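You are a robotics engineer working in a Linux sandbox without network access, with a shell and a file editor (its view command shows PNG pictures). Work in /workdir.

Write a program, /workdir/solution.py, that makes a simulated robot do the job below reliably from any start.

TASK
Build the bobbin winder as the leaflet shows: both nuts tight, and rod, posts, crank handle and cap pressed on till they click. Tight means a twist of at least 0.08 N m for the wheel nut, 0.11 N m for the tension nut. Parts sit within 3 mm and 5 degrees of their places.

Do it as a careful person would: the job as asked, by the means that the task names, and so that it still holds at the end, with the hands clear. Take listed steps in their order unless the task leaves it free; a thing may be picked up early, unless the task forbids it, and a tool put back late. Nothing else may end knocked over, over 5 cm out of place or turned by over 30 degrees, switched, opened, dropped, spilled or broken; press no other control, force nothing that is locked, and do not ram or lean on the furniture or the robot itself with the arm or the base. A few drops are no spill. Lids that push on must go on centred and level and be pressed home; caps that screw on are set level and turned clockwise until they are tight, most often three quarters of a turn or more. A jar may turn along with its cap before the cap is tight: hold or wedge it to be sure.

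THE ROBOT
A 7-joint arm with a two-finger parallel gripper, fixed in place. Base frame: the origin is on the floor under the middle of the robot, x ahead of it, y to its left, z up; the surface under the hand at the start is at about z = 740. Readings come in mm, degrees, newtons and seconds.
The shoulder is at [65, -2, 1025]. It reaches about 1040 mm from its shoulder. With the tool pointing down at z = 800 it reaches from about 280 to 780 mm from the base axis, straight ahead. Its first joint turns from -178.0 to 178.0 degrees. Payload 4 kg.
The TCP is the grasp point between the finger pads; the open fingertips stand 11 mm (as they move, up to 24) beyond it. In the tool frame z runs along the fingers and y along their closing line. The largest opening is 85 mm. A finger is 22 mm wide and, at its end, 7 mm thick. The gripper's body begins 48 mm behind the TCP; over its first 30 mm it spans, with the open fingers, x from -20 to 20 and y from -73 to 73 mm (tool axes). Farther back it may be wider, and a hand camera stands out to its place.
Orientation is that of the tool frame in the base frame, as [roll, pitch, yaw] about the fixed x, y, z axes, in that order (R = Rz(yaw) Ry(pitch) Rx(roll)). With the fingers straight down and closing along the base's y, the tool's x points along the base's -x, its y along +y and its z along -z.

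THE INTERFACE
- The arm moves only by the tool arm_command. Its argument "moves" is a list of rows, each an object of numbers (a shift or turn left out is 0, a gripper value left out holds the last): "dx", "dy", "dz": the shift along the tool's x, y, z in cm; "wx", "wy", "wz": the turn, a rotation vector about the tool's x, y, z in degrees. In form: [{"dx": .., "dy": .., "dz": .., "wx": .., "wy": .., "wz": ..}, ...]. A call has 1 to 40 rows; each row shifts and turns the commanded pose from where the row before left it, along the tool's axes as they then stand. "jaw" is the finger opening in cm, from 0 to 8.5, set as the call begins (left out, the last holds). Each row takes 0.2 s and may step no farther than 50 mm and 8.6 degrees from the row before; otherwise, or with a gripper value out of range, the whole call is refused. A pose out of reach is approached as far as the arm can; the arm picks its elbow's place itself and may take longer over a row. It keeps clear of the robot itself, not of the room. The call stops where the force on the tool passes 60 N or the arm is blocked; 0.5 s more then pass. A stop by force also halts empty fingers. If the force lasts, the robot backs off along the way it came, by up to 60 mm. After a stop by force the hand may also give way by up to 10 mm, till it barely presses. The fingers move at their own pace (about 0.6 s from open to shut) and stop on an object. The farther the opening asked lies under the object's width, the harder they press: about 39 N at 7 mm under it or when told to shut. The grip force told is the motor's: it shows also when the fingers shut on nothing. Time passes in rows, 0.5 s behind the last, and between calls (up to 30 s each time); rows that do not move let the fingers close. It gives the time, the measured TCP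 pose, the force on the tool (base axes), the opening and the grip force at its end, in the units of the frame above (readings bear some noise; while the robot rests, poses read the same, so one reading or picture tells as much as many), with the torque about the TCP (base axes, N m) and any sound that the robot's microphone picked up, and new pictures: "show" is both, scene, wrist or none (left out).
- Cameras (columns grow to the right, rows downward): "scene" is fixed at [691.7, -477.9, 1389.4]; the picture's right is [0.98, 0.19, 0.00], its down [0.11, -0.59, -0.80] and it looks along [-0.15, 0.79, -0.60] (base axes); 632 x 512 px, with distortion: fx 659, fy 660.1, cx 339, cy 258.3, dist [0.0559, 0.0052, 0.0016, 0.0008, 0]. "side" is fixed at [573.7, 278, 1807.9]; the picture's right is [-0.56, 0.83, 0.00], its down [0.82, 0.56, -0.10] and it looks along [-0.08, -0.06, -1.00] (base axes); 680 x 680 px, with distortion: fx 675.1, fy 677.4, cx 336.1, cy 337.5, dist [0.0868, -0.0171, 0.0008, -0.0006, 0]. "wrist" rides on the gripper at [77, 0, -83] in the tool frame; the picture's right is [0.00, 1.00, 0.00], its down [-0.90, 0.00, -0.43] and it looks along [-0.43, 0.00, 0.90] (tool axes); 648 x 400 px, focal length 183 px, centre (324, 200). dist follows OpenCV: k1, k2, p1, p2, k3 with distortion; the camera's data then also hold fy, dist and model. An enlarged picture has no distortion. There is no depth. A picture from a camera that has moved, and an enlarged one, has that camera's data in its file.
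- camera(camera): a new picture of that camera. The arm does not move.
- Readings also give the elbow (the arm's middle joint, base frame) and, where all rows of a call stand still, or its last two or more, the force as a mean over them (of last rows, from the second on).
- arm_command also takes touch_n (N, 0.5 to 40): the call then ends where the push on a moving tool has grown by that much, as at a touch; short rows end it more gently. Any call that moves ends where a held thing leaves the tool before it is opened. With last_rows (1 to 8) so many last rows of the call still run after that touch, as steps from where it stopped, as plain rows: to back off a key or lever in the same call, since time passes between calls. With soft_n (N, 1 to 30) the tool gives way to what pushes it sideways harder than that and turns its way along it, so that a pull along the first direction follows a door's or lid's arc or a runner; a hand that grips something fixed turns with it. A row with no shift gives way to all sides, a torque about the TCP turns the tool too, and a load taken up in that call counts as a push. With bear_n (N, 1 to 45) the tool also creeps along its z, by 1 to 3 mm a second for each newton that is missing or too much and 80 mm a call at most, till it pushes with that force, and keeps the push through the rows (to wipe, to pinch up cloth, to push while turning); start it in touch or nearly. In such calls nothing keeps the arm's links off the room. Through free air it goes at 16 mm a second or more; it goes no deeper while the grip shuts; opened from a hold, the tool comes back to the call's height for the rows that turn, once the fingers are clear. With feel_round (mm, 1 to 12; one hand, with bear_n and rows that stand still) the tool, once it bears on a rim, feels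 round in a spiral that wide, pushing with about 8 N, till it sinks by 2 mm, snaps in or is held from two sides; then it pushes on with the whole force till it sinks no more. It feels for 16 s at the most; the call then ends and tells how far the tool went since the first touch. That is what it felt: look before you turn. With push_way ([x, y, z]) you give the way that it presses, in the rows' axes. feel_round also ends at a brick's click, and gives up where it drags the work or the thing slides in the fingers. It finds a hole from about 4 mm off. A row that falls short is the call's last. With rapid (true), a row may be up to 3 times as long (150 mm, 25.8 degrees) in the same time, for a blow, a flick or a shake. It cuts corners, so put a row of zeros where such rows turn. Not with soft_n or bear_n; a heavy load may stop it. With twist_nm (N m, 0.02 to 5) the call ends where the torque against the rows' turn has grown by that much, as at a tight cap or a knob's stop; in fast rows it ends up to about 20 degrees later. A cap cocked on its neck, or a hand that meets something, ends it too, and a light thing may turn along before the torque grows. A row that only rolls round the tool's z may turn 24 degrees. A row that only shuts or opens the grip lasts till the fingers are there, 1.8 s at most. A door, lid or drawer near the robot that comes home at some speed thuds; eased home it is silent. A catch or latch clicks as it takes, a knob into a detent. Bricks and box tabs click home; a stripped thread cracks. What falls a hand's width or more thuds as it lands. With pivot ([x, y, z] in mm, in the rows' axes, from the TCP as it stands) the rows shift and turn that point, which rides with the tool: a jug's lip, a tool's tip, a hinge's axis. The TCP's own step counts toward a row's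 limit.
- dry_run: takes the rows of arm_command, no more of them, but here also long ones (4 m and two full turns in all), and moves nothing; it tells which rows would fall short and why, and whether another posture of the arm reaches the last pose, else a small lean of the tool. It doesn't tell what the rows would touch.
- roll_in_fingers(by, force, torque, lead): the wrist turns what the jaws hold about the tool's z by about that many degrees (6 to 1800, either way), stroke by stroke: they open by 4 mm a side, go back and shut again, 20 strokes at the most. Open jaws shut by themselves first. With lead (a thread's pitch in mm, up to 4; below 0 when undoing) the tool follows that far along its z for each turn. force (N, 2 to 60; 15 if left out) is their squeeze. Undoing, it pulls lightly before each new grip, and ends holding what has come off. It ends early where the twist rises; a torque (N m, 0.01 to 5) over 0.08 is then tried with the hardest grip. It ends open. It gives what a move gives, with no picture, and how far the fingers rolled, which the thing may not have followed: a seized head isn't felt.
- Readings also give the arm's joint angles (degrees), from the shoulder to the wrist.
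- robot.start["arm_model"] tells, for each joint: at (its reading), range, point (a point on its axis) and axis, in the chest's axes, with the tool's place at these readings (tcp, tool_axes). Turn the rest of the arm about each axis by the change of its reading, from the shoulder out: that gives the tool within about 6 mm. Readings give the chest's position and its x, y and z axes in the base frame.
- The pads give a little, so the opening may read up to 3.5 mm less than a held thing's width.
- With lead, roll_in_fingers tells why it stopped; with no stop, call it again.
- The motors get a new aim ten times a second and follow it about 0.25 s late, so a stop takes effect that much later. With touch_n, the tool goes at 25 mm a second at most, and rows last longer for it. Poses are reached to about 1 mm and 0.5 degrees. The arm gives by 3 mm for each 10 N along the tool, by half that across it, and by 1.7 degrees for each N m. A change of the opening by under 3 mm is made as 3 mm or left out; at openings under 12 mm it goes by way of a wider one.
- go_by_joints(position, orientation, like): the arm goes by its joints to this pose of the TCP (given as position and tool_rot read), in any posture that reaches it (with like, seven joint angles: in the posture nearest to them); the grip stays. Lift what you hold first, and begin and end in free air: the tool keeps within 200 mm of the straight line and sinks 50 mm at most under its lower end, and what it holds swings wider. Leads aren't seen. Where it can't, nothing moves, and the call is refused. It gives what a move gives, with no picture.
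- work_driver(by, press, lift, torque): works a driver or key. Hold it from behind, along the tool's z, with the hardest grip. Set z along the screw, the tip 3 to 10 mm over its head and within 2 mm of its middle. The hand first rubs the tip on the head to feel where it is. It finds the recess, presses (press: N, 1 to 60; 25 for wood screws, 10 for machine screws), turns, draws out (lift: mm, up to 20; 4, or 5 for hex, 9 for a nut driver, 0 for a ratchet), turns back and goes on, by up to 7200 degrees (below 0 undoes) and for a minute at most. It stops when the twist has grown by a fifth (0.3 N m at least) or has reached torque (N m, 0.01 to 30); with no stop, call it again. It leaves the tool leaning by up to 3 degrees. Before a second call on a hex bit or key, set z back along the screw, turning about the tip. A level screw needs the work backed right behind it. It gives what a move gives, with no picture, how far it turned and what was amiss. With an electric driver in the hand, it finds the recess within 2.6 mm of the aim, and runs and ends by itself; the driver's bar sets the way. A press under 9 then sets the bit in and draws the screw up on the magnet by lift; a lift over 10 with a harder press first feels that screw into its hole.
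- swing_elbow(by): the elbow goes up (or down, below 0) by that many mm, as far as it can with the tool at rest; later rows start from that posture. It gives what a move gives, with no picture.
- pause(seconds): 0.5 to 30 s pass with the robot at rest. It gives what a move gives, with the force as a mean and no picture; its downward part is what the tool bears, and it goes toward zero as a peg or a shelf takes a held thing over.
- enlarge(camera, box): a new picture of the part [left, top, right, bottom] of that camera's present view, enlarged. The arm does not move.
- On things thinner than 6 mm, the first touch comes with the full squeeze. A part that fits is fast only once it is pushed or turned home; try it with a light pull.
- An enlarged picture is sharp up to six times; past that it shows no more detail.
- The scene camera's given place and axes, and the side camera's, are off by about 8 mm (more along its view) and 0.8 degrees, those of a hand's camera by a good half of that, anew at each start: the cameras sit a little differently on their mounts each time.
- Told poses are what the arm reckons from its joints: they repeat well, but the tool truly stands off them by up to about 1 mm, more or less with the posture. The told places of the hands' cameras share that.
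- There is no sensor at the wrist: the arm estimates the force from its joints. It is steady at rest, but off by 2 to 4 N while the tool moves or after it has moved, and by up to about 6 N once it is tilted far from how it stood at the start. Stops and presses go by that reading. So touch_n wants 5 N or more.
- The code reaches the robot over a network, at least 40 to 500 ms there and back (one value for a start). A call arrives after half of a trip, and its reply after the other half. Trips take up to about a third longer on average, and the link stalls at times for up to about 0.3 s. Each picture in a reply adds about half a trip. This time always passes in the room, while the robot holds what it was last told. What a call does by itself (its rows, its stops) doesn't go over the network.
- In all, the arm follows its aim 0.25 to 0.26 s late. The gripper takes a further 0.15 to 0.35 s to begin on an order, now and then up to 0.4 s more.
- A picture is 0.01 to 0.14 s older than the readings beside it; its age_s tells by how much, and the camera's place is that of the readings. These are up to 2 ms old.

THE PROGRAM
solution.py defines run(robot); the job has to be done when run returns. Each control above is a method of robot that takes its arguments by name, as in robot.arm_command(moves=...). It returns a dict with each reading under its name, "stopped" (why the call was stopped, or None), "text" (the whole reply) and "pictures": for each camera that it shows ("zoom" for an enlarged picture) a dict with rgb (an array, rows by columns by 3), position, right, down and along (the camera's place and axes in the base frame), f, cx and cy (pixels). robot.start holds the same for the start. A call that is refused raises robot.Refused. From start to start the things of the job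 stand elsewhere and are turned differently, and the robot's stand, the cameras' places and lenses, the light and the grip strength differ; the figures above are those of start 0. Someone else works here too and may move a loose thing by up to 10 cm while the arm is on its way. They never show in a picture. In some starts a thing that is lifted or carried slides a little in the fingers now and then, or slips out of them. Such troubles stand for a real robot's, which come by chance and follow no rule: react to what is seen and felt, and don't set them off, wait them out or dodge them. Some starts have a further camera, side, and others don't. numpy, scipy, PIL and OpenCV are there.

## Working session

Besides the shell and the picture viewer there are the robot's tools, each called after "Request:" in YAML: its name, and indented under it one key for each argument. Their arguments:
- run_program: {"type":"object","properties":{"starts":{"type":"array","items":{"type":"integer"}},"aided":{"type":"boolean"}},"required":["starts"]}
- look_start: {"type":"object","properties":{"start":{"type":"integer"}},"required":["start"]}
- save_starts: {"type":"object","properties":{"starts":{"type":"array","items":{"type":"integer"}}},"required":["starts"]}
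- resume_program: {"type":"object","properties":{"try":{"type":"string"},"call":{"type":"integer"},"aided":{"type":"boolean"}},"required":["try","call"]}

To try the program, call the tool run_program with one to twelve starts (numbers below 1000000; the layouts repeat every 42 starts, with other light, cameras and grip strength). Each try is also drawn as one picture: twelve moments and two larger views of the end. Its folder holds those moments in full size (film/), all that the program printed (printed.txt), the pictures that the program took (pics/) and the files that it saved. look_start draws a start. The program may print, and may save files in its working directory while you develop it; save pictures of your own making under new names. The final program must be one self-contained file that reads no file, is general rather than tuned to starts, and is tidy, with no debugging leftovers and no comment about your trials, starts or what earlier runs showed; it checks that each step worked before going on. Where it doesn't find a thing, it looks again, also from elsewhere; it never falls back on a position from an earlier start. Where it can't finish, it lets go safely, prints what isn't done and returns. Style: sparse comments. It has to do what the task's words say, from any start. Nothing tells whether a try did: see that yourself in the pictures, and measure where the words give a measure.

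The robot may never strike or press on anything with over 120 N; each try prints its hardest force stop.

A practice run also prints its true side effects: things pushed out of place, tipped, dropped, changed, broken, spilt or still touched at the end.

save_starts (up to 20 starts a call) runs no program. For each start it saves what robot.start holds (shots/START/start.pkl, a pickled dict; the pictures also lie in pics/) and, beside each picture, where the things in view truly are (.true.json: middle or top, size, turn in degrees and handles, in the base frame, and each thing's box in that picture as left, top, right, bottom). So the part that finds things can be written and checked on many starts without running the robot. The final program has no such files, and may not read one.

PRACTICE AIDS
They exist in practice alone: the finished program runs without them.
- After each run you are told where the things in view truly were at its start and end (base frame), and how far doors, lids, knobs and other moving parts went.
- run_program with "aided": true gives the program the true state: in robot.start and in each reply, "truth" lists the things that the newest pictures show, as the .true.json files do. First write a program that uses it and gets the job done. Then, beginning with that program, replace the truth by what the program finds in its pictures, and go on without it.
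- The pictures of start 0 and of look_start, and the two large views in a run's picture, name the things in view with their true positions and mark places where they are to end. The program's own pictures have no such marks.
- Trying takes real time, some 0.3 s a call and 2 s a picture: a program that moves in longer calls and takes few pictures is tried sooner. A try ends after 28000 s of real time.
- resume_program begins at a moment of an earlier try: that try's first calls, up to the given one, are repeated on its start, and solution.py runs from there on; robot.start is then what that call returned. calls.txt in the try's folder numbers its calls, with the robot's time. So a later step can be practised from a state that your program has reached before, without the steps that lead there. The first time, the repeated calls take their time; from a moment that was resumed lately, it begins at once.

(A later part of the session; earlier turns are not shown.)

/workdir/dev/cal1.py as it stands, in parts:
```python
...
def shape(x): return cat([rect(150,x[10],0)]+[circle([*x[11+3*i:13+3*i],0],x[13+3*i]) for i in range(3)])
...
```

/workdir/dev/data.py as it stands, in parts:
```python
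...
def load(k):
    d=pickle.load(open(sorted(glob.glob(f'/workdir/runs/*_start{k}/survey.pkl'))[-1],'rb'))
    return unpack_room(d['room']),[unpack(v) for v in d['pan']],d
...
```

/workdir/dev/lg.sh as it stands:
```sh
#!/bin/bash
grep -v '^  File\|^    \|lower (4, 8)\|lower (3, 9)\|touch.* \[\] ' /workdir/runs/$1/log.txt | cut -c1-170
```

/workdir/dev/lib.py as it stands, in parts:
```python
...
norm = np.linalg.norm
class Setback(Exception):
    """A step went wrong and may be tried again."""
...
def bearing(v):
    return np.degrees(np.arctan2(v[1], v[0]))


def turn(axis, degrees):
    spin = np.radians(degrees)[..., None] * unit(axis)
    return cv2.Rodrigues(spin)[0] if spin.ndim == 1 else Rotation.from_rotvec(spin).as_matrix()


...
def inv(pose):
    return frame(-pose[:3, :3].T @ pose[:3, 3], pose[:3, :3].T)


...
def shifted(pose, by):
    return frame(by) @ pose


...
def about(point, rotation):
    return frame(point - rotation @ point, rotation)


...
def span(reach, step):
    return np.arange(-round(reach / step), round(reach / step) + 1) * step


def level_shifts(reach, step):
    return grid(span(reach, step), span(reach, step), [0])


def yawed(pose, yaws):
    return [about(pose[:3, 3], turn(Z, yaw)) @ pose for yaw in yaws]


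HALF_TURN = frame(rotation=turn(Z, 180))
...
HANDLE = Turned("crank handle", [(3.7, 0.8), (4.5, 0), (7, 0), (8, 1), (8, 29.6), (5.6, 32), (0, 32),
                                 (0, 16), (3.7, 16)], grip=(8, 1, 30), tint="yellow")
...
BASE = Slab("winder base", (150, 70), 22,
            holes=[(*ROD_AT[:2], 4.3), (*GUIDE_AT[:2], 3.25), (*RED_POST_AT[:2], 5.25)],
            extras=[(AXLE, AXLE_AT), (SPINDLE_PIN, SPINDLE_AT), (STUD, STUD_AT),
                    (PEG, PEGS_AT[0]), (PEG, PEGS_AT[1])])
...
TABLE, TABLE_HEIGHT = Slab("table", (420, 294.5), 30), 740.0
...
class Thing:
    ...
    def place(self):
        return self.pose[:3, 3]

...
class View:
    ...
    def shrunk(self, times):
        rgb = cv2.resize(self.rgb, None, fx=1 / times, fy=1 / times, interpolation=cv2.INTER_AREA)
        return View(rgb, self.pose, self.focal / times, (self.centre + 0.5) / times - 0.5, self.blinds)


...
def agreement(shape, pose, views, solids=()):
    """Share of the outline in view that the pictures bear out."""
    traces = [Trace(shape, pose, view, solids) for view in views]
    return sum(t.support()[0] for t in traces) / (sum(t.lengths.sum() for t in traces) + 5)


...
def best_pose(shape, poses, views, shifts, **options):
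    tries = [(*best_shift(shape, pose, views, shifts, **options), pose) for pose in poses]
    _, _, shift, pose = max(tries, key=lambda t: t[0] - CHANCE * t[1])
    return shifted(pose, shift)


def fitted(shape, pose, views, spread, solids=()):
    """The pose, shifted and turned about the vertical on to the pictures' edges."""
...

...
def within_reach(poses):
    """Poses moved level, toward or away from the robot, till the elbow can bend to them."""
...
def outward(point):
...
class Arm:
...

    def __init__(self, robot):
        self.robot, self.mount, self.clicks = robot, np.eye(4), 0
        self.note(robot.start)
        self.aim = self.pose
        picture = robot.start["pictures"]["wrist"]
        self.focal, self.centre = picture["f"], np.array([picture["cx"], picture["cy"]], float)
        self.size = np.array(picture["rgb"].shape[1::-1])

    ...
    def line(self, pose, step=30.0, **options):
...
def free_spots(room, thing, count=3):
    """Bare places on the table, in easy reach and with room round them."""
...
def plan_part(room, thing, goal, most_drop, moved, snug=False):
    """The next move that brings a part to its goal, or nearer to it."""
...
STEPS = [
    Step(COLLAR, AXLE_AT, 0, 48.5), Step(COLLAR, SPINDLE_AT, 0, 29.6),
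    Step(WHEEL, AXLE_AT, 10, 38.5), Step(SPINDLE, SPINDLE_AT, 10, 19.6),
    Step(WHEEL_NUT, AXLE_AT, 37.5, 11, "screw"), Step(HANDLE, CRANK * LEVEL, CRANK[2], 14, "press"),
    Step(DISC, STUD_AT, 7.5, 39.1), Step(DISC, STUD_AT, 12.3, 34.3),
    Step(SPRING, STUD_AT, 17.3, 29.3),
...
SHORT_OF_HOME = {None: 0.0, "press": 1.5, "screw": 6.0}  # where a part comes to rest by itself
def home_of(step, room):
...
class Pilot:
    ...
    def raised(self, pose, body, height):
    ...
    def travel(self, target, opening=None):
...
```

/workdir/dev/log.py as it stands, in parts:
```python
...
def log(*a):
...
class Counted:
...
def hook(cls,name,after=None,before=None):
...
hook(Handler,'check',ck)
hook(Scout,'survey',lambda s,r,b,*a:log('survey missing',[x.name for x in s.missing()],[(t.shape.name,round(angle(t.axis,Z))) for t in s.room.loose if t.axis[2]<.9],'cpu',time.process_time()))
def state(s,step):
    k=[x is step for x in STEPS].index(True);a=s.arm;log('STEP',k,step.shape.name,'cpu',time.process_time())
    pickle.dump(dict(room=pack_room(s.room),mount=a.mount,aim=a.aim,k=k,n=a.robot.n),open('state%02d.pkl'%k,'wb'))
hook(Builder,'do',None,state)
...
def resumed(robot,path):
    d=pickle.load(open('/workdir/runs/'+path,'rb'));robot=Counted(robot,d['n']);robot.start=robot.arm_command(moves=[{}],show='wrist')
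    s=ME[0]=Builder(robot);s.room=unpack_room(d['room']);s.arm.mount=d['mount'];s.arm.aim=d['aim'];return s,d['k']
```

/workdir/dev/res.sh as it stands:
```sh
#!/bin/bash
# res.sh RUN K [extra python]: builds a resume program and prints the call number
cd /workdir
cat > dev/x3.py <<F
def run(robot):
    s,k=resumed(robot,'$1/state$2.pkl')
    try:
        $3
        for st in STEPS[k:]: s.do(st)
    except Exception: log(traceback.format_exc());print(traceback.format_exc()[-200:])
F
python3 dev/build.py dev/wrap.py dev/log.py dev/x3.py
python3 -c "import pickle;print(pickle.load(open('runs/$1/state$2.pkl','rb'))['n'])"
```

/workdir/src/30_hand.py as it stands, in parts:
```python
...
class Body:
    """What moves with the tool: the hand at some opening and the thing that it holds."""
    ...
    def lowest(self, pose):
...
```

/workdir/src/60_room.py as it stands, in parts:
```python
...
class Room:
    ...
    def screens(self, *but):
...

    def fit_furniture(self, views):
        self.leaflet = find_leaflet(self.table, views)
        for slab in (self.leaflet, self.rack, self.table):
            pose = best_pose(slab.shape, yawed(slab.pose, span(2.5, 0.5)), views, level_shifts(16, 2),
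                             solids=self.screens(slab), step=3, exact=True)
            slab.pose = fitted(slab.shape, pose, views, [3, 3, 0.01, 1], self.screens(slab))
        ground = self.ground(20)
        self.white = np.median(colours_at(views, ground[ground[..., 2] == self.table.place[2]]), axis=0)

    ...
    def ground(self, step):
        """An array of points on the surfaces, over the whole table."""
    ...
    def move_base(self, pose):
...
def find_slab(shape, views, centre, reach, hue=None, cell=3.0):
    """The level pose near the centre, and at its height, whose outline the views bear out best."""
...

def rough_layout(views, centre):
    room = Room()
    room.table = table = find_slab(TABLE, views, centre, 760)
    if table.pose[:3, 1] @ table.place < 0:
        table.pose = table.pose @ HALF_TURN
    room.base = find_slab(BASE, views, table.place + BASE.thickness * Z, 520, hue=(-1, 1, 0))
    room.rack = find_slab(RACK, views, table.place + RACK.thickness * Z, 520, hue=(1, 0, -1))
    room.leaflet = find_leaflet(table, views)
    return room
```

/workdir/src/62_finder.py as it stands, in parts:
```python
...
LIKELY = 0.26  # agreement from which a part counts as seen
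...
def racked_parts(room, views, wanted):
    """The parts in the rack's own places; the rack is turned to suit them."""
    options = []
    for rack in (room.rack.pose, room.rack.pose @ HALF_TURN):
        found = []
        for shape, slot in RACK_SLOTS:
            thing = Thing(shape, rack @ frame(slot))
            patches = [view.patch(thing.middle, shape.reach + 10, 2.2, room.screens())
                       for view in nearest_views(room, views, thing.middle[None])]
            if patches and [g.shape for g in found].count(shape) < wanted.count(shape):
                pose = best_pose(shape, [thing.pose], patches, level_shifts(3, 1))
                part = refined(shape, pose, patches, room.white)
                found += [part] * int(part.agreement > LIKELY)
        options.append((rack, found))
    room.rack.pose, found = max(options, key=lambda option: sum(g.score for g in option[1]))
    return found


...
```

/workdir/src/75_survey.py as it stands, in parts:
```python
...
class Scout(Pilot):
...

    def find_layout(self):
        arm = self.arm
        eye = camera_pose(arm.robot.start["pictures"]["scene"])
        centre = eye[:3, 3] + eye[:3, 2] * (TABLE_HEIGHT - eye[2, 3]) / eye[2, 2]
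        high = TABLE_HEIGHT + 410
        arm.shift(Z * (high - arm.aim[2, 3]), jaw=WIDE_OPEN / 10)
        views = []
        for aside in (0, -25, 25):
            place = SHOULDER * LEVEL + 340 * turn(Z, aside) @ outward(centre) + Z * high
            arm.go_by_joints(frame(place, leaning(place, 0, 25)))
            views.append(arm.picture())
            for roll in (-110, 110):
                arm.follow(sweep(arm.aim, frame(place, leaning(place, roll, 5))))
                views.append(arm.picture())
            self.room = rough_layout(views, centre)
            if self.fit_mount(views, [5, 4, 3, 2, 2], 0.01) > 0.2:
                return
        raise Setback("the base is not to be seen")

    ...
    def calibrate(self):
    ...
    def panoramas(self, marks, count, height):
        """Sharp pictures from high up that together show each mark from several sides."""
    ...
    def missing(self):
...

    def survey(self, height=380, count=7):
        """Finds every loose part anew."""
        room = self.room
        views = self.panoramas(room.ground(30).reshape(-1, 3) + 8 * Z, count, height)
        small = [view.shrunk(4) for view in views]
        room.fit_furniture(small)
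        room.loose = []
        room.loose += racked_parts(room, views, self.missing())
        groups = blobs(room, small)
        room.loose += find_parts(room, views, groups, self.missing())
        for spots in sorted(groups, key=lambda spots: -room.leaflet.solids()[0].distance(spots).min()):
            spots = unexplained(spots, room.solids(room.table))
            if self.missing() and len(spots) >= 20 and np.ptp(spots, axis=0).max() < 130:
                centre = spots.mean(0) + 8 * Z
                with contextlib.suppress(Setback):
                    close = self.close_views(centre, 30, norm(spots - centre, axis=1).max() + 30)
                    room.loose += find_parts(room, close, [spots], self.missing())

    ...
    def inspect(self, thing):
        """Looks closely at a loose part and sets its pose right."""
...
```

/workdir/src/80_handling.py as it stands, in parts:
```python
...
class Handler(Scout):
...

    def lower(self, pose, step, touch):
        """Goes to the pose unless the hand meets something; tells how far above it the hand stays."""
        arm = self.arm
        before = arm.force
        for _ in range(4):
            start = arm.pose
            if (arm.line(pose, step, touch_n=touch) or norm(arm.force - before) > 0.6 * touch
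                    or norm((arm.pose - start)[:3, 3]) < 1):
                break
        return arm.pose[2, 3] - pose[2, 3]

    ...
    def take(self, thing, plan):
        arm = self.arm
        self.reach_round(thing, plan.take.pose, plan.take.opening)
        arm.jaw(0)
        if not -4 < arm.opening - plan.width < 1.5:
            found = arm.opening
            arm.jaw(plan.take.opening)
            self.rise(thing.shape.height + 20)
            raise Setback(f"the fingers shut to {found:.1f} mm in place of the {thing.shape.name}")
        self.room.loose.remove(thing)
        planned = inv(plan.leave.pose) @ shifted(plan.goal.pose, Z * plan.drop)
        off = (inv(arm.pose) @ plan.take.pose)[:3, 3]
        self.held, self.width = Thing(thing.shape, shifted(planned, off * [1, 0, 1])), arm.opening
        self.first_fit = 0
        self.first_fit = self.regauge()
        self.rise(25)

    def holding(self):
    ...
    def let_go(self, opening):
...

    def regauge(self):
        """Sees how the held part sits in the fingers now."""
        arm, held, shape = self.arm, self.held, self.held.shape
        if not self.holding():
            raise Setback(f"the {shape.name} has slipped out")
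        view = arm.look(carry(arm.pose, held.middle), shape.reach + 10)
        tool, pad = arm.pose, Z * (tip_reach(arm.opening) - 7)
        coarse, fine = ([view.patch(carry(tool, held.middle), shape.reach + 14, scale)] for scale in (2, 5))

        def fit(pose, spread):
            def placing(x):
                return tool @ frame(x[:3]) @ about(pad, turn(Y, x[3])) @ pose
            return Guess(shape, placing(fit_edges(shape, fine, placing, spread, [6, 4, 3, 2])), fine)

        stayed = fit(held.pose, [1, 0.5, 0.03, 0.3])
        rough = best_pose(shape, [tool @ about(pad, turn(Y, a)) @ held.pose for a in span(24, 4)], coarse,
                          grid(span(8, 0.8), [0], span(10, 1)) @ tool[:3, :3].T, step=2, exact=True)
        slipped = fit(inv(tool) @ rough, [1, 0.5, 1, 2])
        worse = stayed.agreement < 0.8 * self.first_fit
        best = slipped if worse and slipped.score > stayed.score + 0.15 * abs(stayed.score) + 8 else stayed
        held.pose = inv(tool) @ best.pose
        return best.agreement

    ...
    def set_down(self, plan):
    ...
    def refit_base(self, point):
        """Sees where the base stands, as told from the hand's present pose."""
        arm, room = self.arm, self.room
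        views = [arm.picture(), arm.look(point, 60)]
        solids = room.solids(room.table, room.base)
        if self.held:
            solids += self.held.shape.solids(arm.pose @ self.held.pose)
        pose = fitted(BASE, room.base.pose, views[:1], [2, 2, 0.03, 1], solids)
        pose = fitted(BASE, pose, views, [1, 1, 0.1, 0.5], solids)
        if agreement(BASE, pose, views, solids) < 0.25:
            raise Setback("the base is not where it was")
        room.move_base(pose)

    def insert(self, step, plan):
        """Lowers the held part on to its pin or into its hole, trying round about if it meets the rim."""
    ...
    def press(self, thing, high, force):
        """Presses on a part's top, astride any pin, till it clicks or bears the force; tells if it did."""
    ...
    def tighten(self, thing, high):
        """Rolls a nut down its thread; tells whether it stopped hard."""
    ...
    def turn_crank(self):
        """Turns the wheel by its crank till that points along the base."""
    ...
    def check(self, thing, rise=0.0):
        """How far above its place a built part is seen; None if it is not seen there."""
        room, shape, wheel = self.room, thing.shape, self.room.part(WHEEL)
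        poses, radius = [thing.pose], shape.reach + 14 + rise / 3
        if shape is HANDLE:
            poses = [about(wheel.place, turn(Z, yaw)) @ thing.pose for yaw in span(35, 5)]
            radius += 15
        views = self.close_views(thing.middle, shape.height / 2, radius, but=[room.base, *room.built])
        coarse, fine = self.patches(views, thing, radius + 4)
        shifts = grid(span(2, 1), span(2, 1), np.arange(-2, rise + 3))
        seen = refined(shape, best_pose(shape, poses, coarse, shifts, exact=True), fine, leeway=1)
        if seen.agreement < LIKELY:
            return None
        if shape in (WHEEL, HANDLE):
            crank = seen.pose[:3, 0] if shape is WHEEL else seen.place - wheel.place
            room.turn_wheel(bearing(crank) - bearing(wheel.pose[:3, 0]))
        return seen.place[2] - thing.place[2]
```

```bash
cd /workdir && dev/lg.sh 031_start0 | grep -v ' base \|took' | cut -c1-120 | head -110
```

```text
690 1212 STEP 10 white post cpu 0.67
698 1221  inspect white post [584. 371. 748.] moved [0.58 0.31 0.62] tilt 90 a 0.49
698 1221   plan 4.26 tilts 0 0 w 14 25.00 25.00 drop 0 held [-23.     0.    19.12] q [35. 61.  0. 59. -0. 61. 40.] [  5.
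703 1233   held [-0.06  0.03 -0.  ] 0.2deg s43 a0.41 | [ 0.36  0.03 -0.49] 0.6deg s46 a0.43 
709 1243   held [-0.01  0.12 -0.  ] 0.0deg s29 a0.33 | [ 0.19  0.11 -0.23] 0.3deg s29 a0.33 
710 1247   lower (1.5, 6) [-0.35  0.18  0.87] F [-0.3  0.8  3.9]
718 1256  inspect white post [601.  44. 748.] moved [1.31 0.04 0.43] tilt 90 a 0.42
718 1256   plan 3.59 tilts 37 53 w 14 25.00 25.00 drop 0 held [16.48  0.   37.24] q [-15.  59.  -0.  77. -39.  64. 134.]
724 1267   held [ 0.05 -0.   -0.01] -0.1deg s21 a0.31 | [ 0.08 -0.01 -0.11] -0.8deg s21 a0.31 
730 1276   held [ 0.04 -0.06 -0.  ] -0.1deg s45 a0.48 | [-0.05 -0.06  0.01] -1.1deg s46 a0.49 
735 1282   lower (1.2, 7) [-0.14 -0.03  2.41] F [-0.3 -0.8  4.2]
744 1294  check white post 1.45 [-0.26 -0.92  1.45] a 0.58
747 1302   lower (1.5, 6) [0.36 0.38 3.85] F [-0.1  0.4  1. ]
751 1305    stop arm_command  ['heard: snap'] [-2.1 -1.6 18.3]
759 1314  check white post 0.39 [-0.16 -0.98  0.39] a 0.53
759 1314 STEP 11 red post cpu 7.57
767 1324  inspect red post [455. 494. 780.] moved [-0.57 -0.08  0.1 ] tilt 0 a 0.53
767 1324   plan 0.06 tilts 0 0 w 16 27.00 27.00 drop 0 held [ 0.    0.   61.85] q [ 51.  57.   0.  60.  -0.  63. -81.] [
772 1334   held [-0.23  0.   -0.  ] 0.2deg s32 a0.40 | [-0.4   0.    0.24] 0.3deg s33 a0.40 
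778 1341   held [-0.   -0.03 -0.  ] 0.0deg s34 a0.41 | [ 0.22 -0.02 -0.31] -0.1deg s34 a0.41 
783 1347   lower (1.2, 7) [0.03 0.01 2.21] F [-1.2 -1.7  3.8]
792 1358  check red post 1.34 [ 0.22 -0.08  1.34] a 0.53
795 1366   lower (1.5, 6) [0.92 0.73 3.84] F [1.  1.6 0.9]
799 1369    stop arm_command  ['heard: snap'] [-2.1 -1.  16.6]
807 1378  check red post 0.26 [-0.27  0.01  0.26] a 0.55
807 1378 STEP 12 spool rod cpu 9.50
814 1388  inspect spool rod [372. 576. 793.] moved [-0.32 -1.34  0.07] tilt 0 a 0.66
814 1388   plan 0.06 tilts 0 0 w 6.40 17.40 17.40 drop 0 held [ 0.    0.   70.05] q [ 62.  59.   0.  52.  -0.  69. -92.]
819 1399   held [-0.15  0.06 -0.  ] 0.2deg s43 a0.45 | [-3.04 -0.09  3.56] 2.6deg s34 a0.39 
825 1406   held [ 0.11 -0.03  0.  ] -0.0deg s40 a0.42 | [-0.04 -0.02  0.17] 0.1deg s40 a0.42 
830 1413   lower (1.2, 7) [-0.18  0.53  2.25] F [-1.4  0.2  4.2]
839 1424  check spool rod 1.42 [-0.12  0.37  1.42] a 0.50
842 1432   lower (1.5, 6) [0.88 0.79 3.63] F [-0.9  0.1  7.2]
845 1435    stop arm_command  ['heard: snap'] [ 0.2 -0.5 15. ]
853 1445  check spool rod 0.52 [-0.06 -0.08  0.52] a 0.44
853 1445 STEP 13 spool seat cpu 10.89
860 1455  inspect spool seat [815. 109. 746.] moved [ 0.29 -0.24  0.55] tilt 0 a 0.51
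860 1455   plan 2.52 tilts 31 31 w 44.00 55.00 55.00 drop 0 held [ 8.98 -0.   23.3 ] q [19. 70.  0. 45. 34. 56. 97.] [54
865 1467   held [-0.43  0.07 -0.01] 0.1deg s70 a0.50 | [-0.76  0.07  0.49] -0.1deg s70 a0.50 
870 1475   held [-0.03 -0.01  0.03] -0.3deg s69 a0.49 | [-0.14 -0.02  0.19] -0.4deg s69 a0.50 
876 1493   lower (1.2, 7) [0.28 0.31 2.48] F [-0.9  0.4  1. ]
885 1504  check spool seat 0.30 [-0.02  0.16  0.3 ] a 0.40
885 1504 STEP 14 large spool cpu 13.57
893 1515  inspect large spool [464. 105. 770.] moved [ 0.77 -0.63 -0.14] tilt 0 a 0.51
893 1515   plan 0.10 tilts 0 0 w 40.00 51.00 51.00 drop 0 held [ 0.    0.   52.65] q [ 15.  36.   0. 111.  -0.  33.   1.
898 1524   held [-0.05  0.   -0.  ] 0.5deg s124 a0.48 | [-0.13 -0.    0.09] 0.8deg s120 a0.47 
903 1530   held [ 0.07 -0.01  0.01] -0.2deg s142 a0.53 | [-0.17  0.01  0.23] 0.2deg s146 a0.54 
909 1547   lower (1.2, 7) [-0.62 -0.32  1.13] F [-0.8 -1.3  3.8]
918 1558  check large spool 0.41 [-0.87 -0.48  0.41] a 0.61
918 1558 STEP 15 cap cpu 15.14
926 1568  inspect cap [195. 410. 764.] moved [ 0.47 -1.66 -0.79] tilt 0 a 0.66
926 1568   plan 0.59 tilts 0 0 w 24 35.00 35.00 drop 0 held [ 0.    0.   25.54] q [ 72.  38.   0. 109.  -0.  33. -57.] [
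931 1578   held [-0.33 -0.01  0.  ] 0.0deg s35 a0.44 | [ 2.71  0.09 -2.45] -22.8deg s21 a0.38 
936 1584   held [-0.03  0.03  0.  ] 0.0deg s42 a0.52 | [-0.4   0.03  0.74] -3.4deg s43 a0.54 
942 1590   lower (1.2, 7) [-0.15  0.42 11.09] F [ 0.4 -0.5  0.8]
945 1593   held [0.01 0.02 0.  ] 0.0deg s40 a0.50 | [-0.01  0.04 -0.32] 6.0deg s36 a0.47 
949 1599   lower (1.2, 7) [ 0.7   0.6  11.79] F [-0.1 -1.1  0.5]
952 1601   held [-0.01 -0.01  0.  ] 0.0deg s41 a0.52 | [-0.13 -0.02  0.63] -6.6deg s43 a0.52 
955 1607   lower (1.2, 7) [ 0.28 -0.07  2.89] F [0.7 0.3 5.7]
964 1617  check cap 2.34 [-0.28  0.01  2.34] a 0.55
966 1624   lower (1.5, 6) [0.11 0.48 4.17] F [-1.  -1.3  4.9]
971 1627    stop arm_command  ['heard: snap'] [-0.8 -1.5 21.8]
979 1637  check cap 0.86 [-0.13 -0.42  0.86] a 0.60
979 1637 STEP 16 metal bobbin cpu 16.10
986 1646  inspect metal bobbin [551. 455. 746.] moved [-0.    0.01 -0.09] tilt 0 a 0.67
986 1646   plan 0.71 tilts 0 0 w 25.40 36.40 36.40 drop 0 held [ 4.   -0.   27.96] q [ 43.  64.   0.  50.  -0.  66. -28.
991 1652   held [-0.07  0.01  0.01] -0.2deg s60 a0.57 | [-0.74  0.    0.81] -1.5deg s62 a0.58 
995 1657   held [0.   0.04 0.01] -0.2deg s61 a0.57 | [ 0.2   0.03 -0.31] -0.5deg s61 a0.58 
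1000 1665   lower (1.2, 7) [0.11 0.25 1.  ] F [ 1.4 -0.8  1.8]
1011 1679  check metal bobbin 0.27 [-0.15  0.09  0.27] a 0.56
1011 1679 STEP 17 metal bobbin cpu 16.78
1019 1691  inspect metal bobbin [400. 223. 746.] moved [ 0.65 -1.21 -0.27] tilt 0 a 0.68
1019 1691   plan 0.93 tilts 0 0 w 25.40 36.40 36.40 drop 0 held [-4.    0.   27.96] q [ 33.  38.   0. 113.  -0.  28.  -3
1024 1700   held [-0.06 -0.06  0.  ] 0.0deg s68 a0.60 | [ 0.03 -0.06 -0.12] 0.2deg s68 a0.60 
1030 1709   held [-0.01  0.06 -0.  ] 0.0deg s59 a0.54 | [ 0.02  0.07 -0.04] 0.1deg s59 a0.54 
1035 1715   lower (1.2, 7) [0.38 0.4  0.8 ] F [-0.7  0.5  2.8]
1046 1727  check metal bobbin 0.39 [0.28 0.57 0.39] a 0.54
1046 1727 STEP 18 metal bobbin cpu 17.39
1054 1738  inspect metal bobbin [500. 514. 746.] moved [0.17 0.01 0.03] tilt 0 a 0.66
1054 1738   plan 1.22 tilts 12 12 w 25.40 36.40 36.40 drop 0 held [-4.74  0.   27.04] q [ 52.  58.   0.  66.   8.  46. -
1060 1746   held [-1.44 -0.05 -0.03] -0.3deg s61 a0.58 | [-6.72  0.06  3.98] -19.6deg s37 a0.43 
1065 1753   held [ 0.13 -0.03 -0.02] -0.2deg s55 a0.54 | [-0.54 -0.04  0.67] -1.9deg s57 a0.55 
1070 1759   lower (1.2, 7) [-0.12  0.69  0.62] F [ 0.6 -1.9  2.5]
1079 1770  check metal bobbin -0.13 [-0.06  0.05 -0.13] a 0.60
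```

```bash
cd /workdir && python3 - <<'E'
import cv2,numpy as np
a=cv2.imread('runs/031_start0/film.png')[600:];b=cv2.imread('dev/leaf.png');print(b.shape)
b=cv2.resize(b,(1280,int(b.shape[0]*1280/b.shape[1])),interpolation=cv2.INTER_AREA)
cv2.imwrite('dev/m.png',np.vstack([a,b]))
E
```

```text
(1500, 2400, 3)
```

View /workdir/dev/m.png

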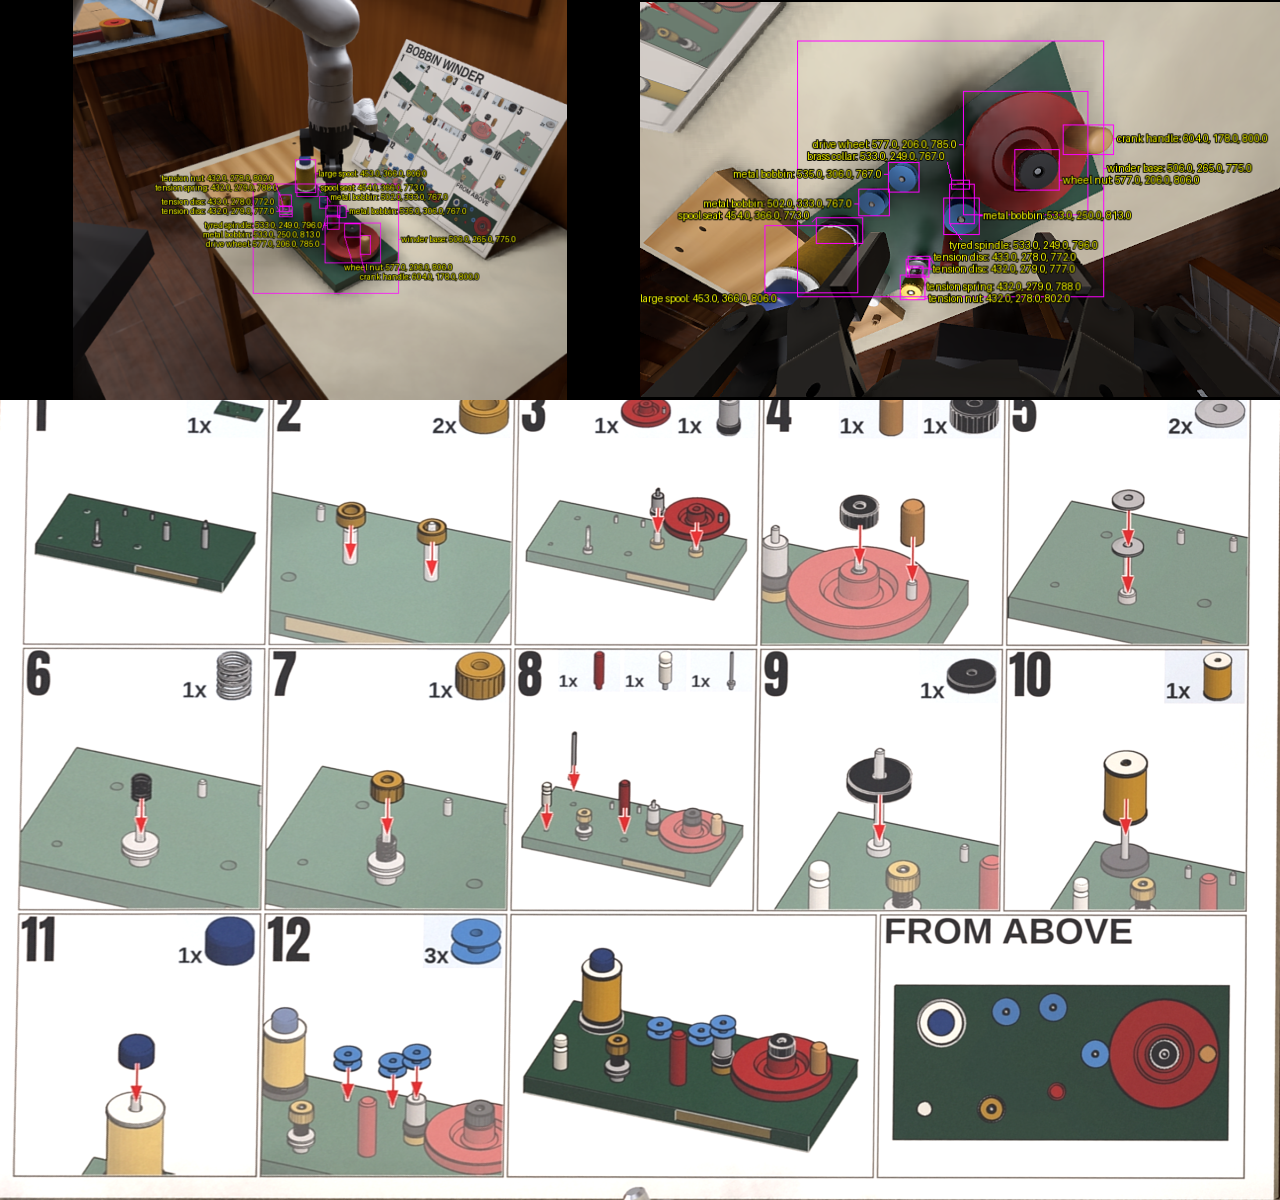

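```bash
cd /workdir && export OMP_NUM_THREADS=1 && cat > src/90_job.py <<'E'
# ---------------------------------------------------------------- the job

class Builder(Handler):
    def __init__(self, robot):
        super().__init__(robot)
        self.troubles = (Setback, robot.Refused)
        self.to_do = list(STEPS)

    def bring(self, step):
        room, shape = self.room, step.shape
        goal = Thing(shape, shifted(home_of(step, room).pose, Z * SHORT_OF_HOME[step.finish]))
        things = sorted((thing for thing in room.loose if thing.shape is shape),
                        key=lambda thing: norm(thing.place - goal.place))
        for thing in things:
            for moved in range(4):
                self.inspect(thing)
                plan = plan_part(room, thing, goal, (step.rise - SHORT_OF_HOME[step.finish]) / 3, moved)
                if not plan:
                    break
                self.take(thing, plan)
                if plan.goal is goal:
                    return self.insert(step, plan)
                self.set_down(plan)
                thing = plan.goal
        raise Setback(f"there is no way to take the {shape.name}" if things
                      else f"no {shape.name} is to be seen")

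    def secure(self, step, thing, clicked):
        """Presses or screws a part home, and sees that it is there."""
        firm = not step.finish or step.finish == "press" and clicked
        for _ in range(4):
            high = self.check(thing, step.rise)
            if high is None:
                self.room.built.remove(thing)
                raise Setback(f"the {step.shape.name} is not at its place")
            if firm and high < 2.5:
                return
            if step.finish == "screw":
                firm = self.tighten(thing, high)
            else:
                firm = self.press(thing, high, 52 if step.finish else 10) or firm
        raise Setback(f"the {step.shape.name} would not go home")

    def do(self, step):
        room, clicks = self.room, self.arm.clicks
        if len(room.built) + len(self.to_do) == len(STEPS):
            if step.shape not in self.missing() or self.check(home_of(step, room), step.rise) is None:
                if step.shape is HANDLE:
                    self.turn_crank()
                self.bring(step)
            room.built.append(home_of(step, room))
        self.secure(step, room.built[-1], self.arm.clicks > clicks)
        self.to_do.pop(0)

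    def persist(self, action, *arguments):
        """Does something; after a setback frees the hand, looks about anew and tries again."""
        for attempt in range(6):
            try:
                if attempt and self.room.white is not None:
                    self.withdraw()
                    self.survey()
                return action(*arguments)
            except self.troubles as trouble:
                print(f"Setback: {trouble}.")
        raise Setback("too many setbacks")

    def prepare(self):
        self.find_layout()
        self.calibrate()
        self.survey()

    def build(self):
        try:
            self.persist(self.prepare)
            for step in STEPS:
                self.persist(self.do, step)
            self.persist(self.turn_crank)
            print("The bobbin winder is built.")
        except Setback:
            print("Not done:", ", ".join(step.shape.name for step in self.to_do) or "setting the crank straight")
        finally:
            if self.room.table:
                with contextlib.suppress(*self.troubles):
                    self.withdraw()


def run(robot):
    Builder(robot).build()
E
python3 - <<'E'
p='src/80_handling.py';s=open(p).read()
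s=s.replace('''    def lower(self, pose, step, touch):''','''    def __init__(self, robot):
        super().__init__(robot)
        self.taken_at, self.width, self.first_fit = None, 0.0, 0.0

    def lower(self, pose, step, touch):''')
s=s.replace("        self.first_fit = 0\n","        self.taken_at, self.first_fit = plan.take.pose, 0.0\n")
s=s.replace('''    def regauge(self):''','''    def withdraw(self):
        """Lifts the hand clear, and lays anything that it holds on a bare place."""
        arm = self.arm
        if self.held and not self.holding():
            self.held = None
        arm.line(self.raised(arm.aim, Body(arm.opening, self.held), 130), 8)
        if self.held:
            thing = Thing(self.held.shape, self.taken_at @ self.held.pose)
            spot = free_spots(self.room, thing)[0]
            slew = turn(Z, bearing(outward(spot)) - bearing(outward(thing.middle)))
            pose = shifted(about(thing.middle, slew) @ self.taken_at, spot - thing.middle)
            pose = shifted(pose, Z * (spot[2] - Body(arm.opening, self.held).lowest(pose)))
            self.travel(within_reach(shifted(pose, 25 * Z)))
            self.lower(within_reach(pose), 1.5, 6)
            self.let_go(arm.opening + 10)
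        arm.line(self.raised(arm.aim, Body(arm.opening), 170))

    def regauge(self):''')
s=s.replace('''        pose = fitted(BASE, room.base.pose, views[:1], [2, 2, 0.03, 1], solids)
''','''        pose = best_pose(BASE, yawed(room.base.pose, span(3, 1)), views[:1], level_shifts(6, 1),
                         solids=solids, step=3, exact=True)
        pose = fitted(BASE, pose, views[:1], [2, 2, 0.03, 1], solids)
''')
s=s.replace("        if seen.agreement < LIKELY:\n            return None\n","        high = seen.place[2] - thing.place[2]\n        if seen.agreement < LIKELY or high < -2.5:\n            return None\n").replace("        return seen.place[2] - thing.place[2]\n","        return high\n")
open(p,'w').write(s)

p='src/60_room.py';s=open(p).read()
a=s.index('    def fit_furniture');b=s.index('        ground = self.ground(20)')
s=s[:a]+'''    def fit_slab(self, slab, poses, views):
        """The best fit from these rough poses, with a liking for the first."""
        solids = self.screens(slab) + [solid for thing in self.built for solid in thing.solids()]
        poses = [best_pose(slab.shape, yawed(pose, span(2.5, 0.5)), views, level_shifts(16, 2),
                           solids=solids, step=3, exact=True) for pose in poses]
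        poses = [fitted(slab.shape, pose, views, [3, 3, 0.01, 1], solids) for pose in poses]
        return max(poses, key=lambda p: agreement(slab.shape, p, views, solids) + 0.05 * (p is poses[0]))

    def fit_furniture(self, views):
        rough = rough_layout(views, self.table)
        for old, new in ((self.base, rough.base), (self.rack, rough.rack)):
            if old.pose[:3, 0] @ new.pose[:3, 0] < 0:
                new.pose = new.pose @ HALF_TURN
        self.leaflet.pose = self.fit_slab(self.leaflet, [rough.leaflet.pose], views)
        self.move_base(self.fit_slab(self.base, [self.base.pose, rough.base.pose], views))
        self.rack.pose = self.fit_slab(self.rack, [self.rack.pose, rough.rack.pose], views)
        self.table.pose = self.fit_slab(self.table, [self.table.pose], views)
'''+s[b:]
s=s.replace('''def rough_layout(views, centre):
    room = Room()
    room.table = table = find_slab(TABLE, views, centre, 760)
''','''def rough_layout(views, table):
    room = Room()
    room.table = table
''')
open(p,'w').write(s)

p='src/75_survey.py';s=open(p).read()
s=s.replace("rough_layout(views, centre)","rough_layout(views, find_slab(TABLE, views, centre, 760))")
s=s.replace('''    def find_layout(self):''','''    def __init__(self, robot):
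        super().__init__(robot)
        self.heights = itertools.cycle([380, 310, 350, 260])

    def find_layout(self):''')
a=s.index('    def survey');b=s.index('        room.loose += racked_parts')
s=s[:a]+'''    def survey(self):
        """Finds every loose part anew, from other heights too if one is missing."""
        self.search(anew=True)
        for _ in range(2):
            if self.missing():
                self.search()

    def search(self, anew=False):
        room, height = self.room, next(self.heights)
        views = self.panoramas(room.ground(30).reshape(-1, 3) + 8 * Z, round(2660 / height), height)
        small = [view.shrunk(4) for view in views]
        if anew:
            room.fit_furniture(small)
            room.loose = []
'''+s[b:]
open(p,'w').write(s)

p='src/62_finder.py';s=open(p).read()
s=s.replace('''            if patches and [g.shape for g in found].count(shape) < wanted.count(shape):
''','''            vacant = all(norm(other.place - thing.place) > 12 for other in room.loose)
            if patches and vacant and [g.shape for g in found].count(shape) < wanted.count(shape):
''')
open(p,'w').write(s)
p='dev/log.py';s=open(p).read()
s=s.replace("s.arm.aim=d['aim'];return s,d['k']","s.arm.aim=d['aim'];s.to_do=STEPS[d['k']:];return s,d['k']")
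s+='''_print=print
def print(*a): log('PRINT',*a);_print(ME[0].arm.robot.n,*a)
'''
s=s.replace("open('state%02d.pkl'%k,'wb'))","open('state%02d%s.pkl'%(k,'_%d'%a.robot.n if os.path.exists('state%02d.pkl'%k) else ''),'wb'))")
s=s.replace("hook(Scout,'survey',lambda s,r,b,*a:","hook(Scout,'search',lambda s,r,b,*a,**k:")
open(p,'w').write(s)
E
cat > dev/x2.py <<'E'
def run(robot):
    s=ME[0]=Builder(Counted(robot))
    try: s.build()
    except Exception: log(traceback.format_exc());print(traceback.format_exc()[-200:])
E
sed -i 's/for st in STEPS\[k:\]: s.do(st)/for st in STEPS[k:${4:-19}]: s.persist(s.do,st)/' dev/res.sh
python3 dev/build.py dev/wrap.py dev/log.py dev/x2.py; cd dev; cat > /tmp/a.py <<'E'
import sys;sys.path.insert(0,'/workdir/dev')
from data import *
for k in (1,12):
    room,V,d=load(k);W=[v.shrunk(4) for v in V];b=room.base.pose;t=time.time();room.fit_furniture(W);print((inv(b)@room.base.pose)[:3,3],time.time()-t)
E
python3 /tmp/a.py;  (python3 t7.py 0 1 2 3 4 5 > /tmp/o1 2>&1 &  python3 t7.py 7 10 12 16 17 18 > /tmp/o2 2>&1; wait); cat /tmp/o1 /tmp/o2
```

```text
[ 0.02 -0.33 -0.  ] 3.0036091804504395
[-0.04  0.04 -0.  ] 3.127983808517456
0 16s missing ['metal bobbin'] []
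1 19s missing [] []
2 18s missing [] []
3 17s missing [] []
4 16s missing [] []
5 18s missing [] []
7 18s missing [] []
10 19s missing [] []
12 18s missing [] ['white post t89 s23 a0.29']
16 19s missing ['tension spring'] ['!!wheel nut 4 wheel nut t0 s62 a0.54', '!!tension nut 3 tension nut t0 s60 a0.57', 'white post t89 s30 a0.32']
17 19s missing [] []
18 13s missing [] ['white post t89 s34 a0.32']
```

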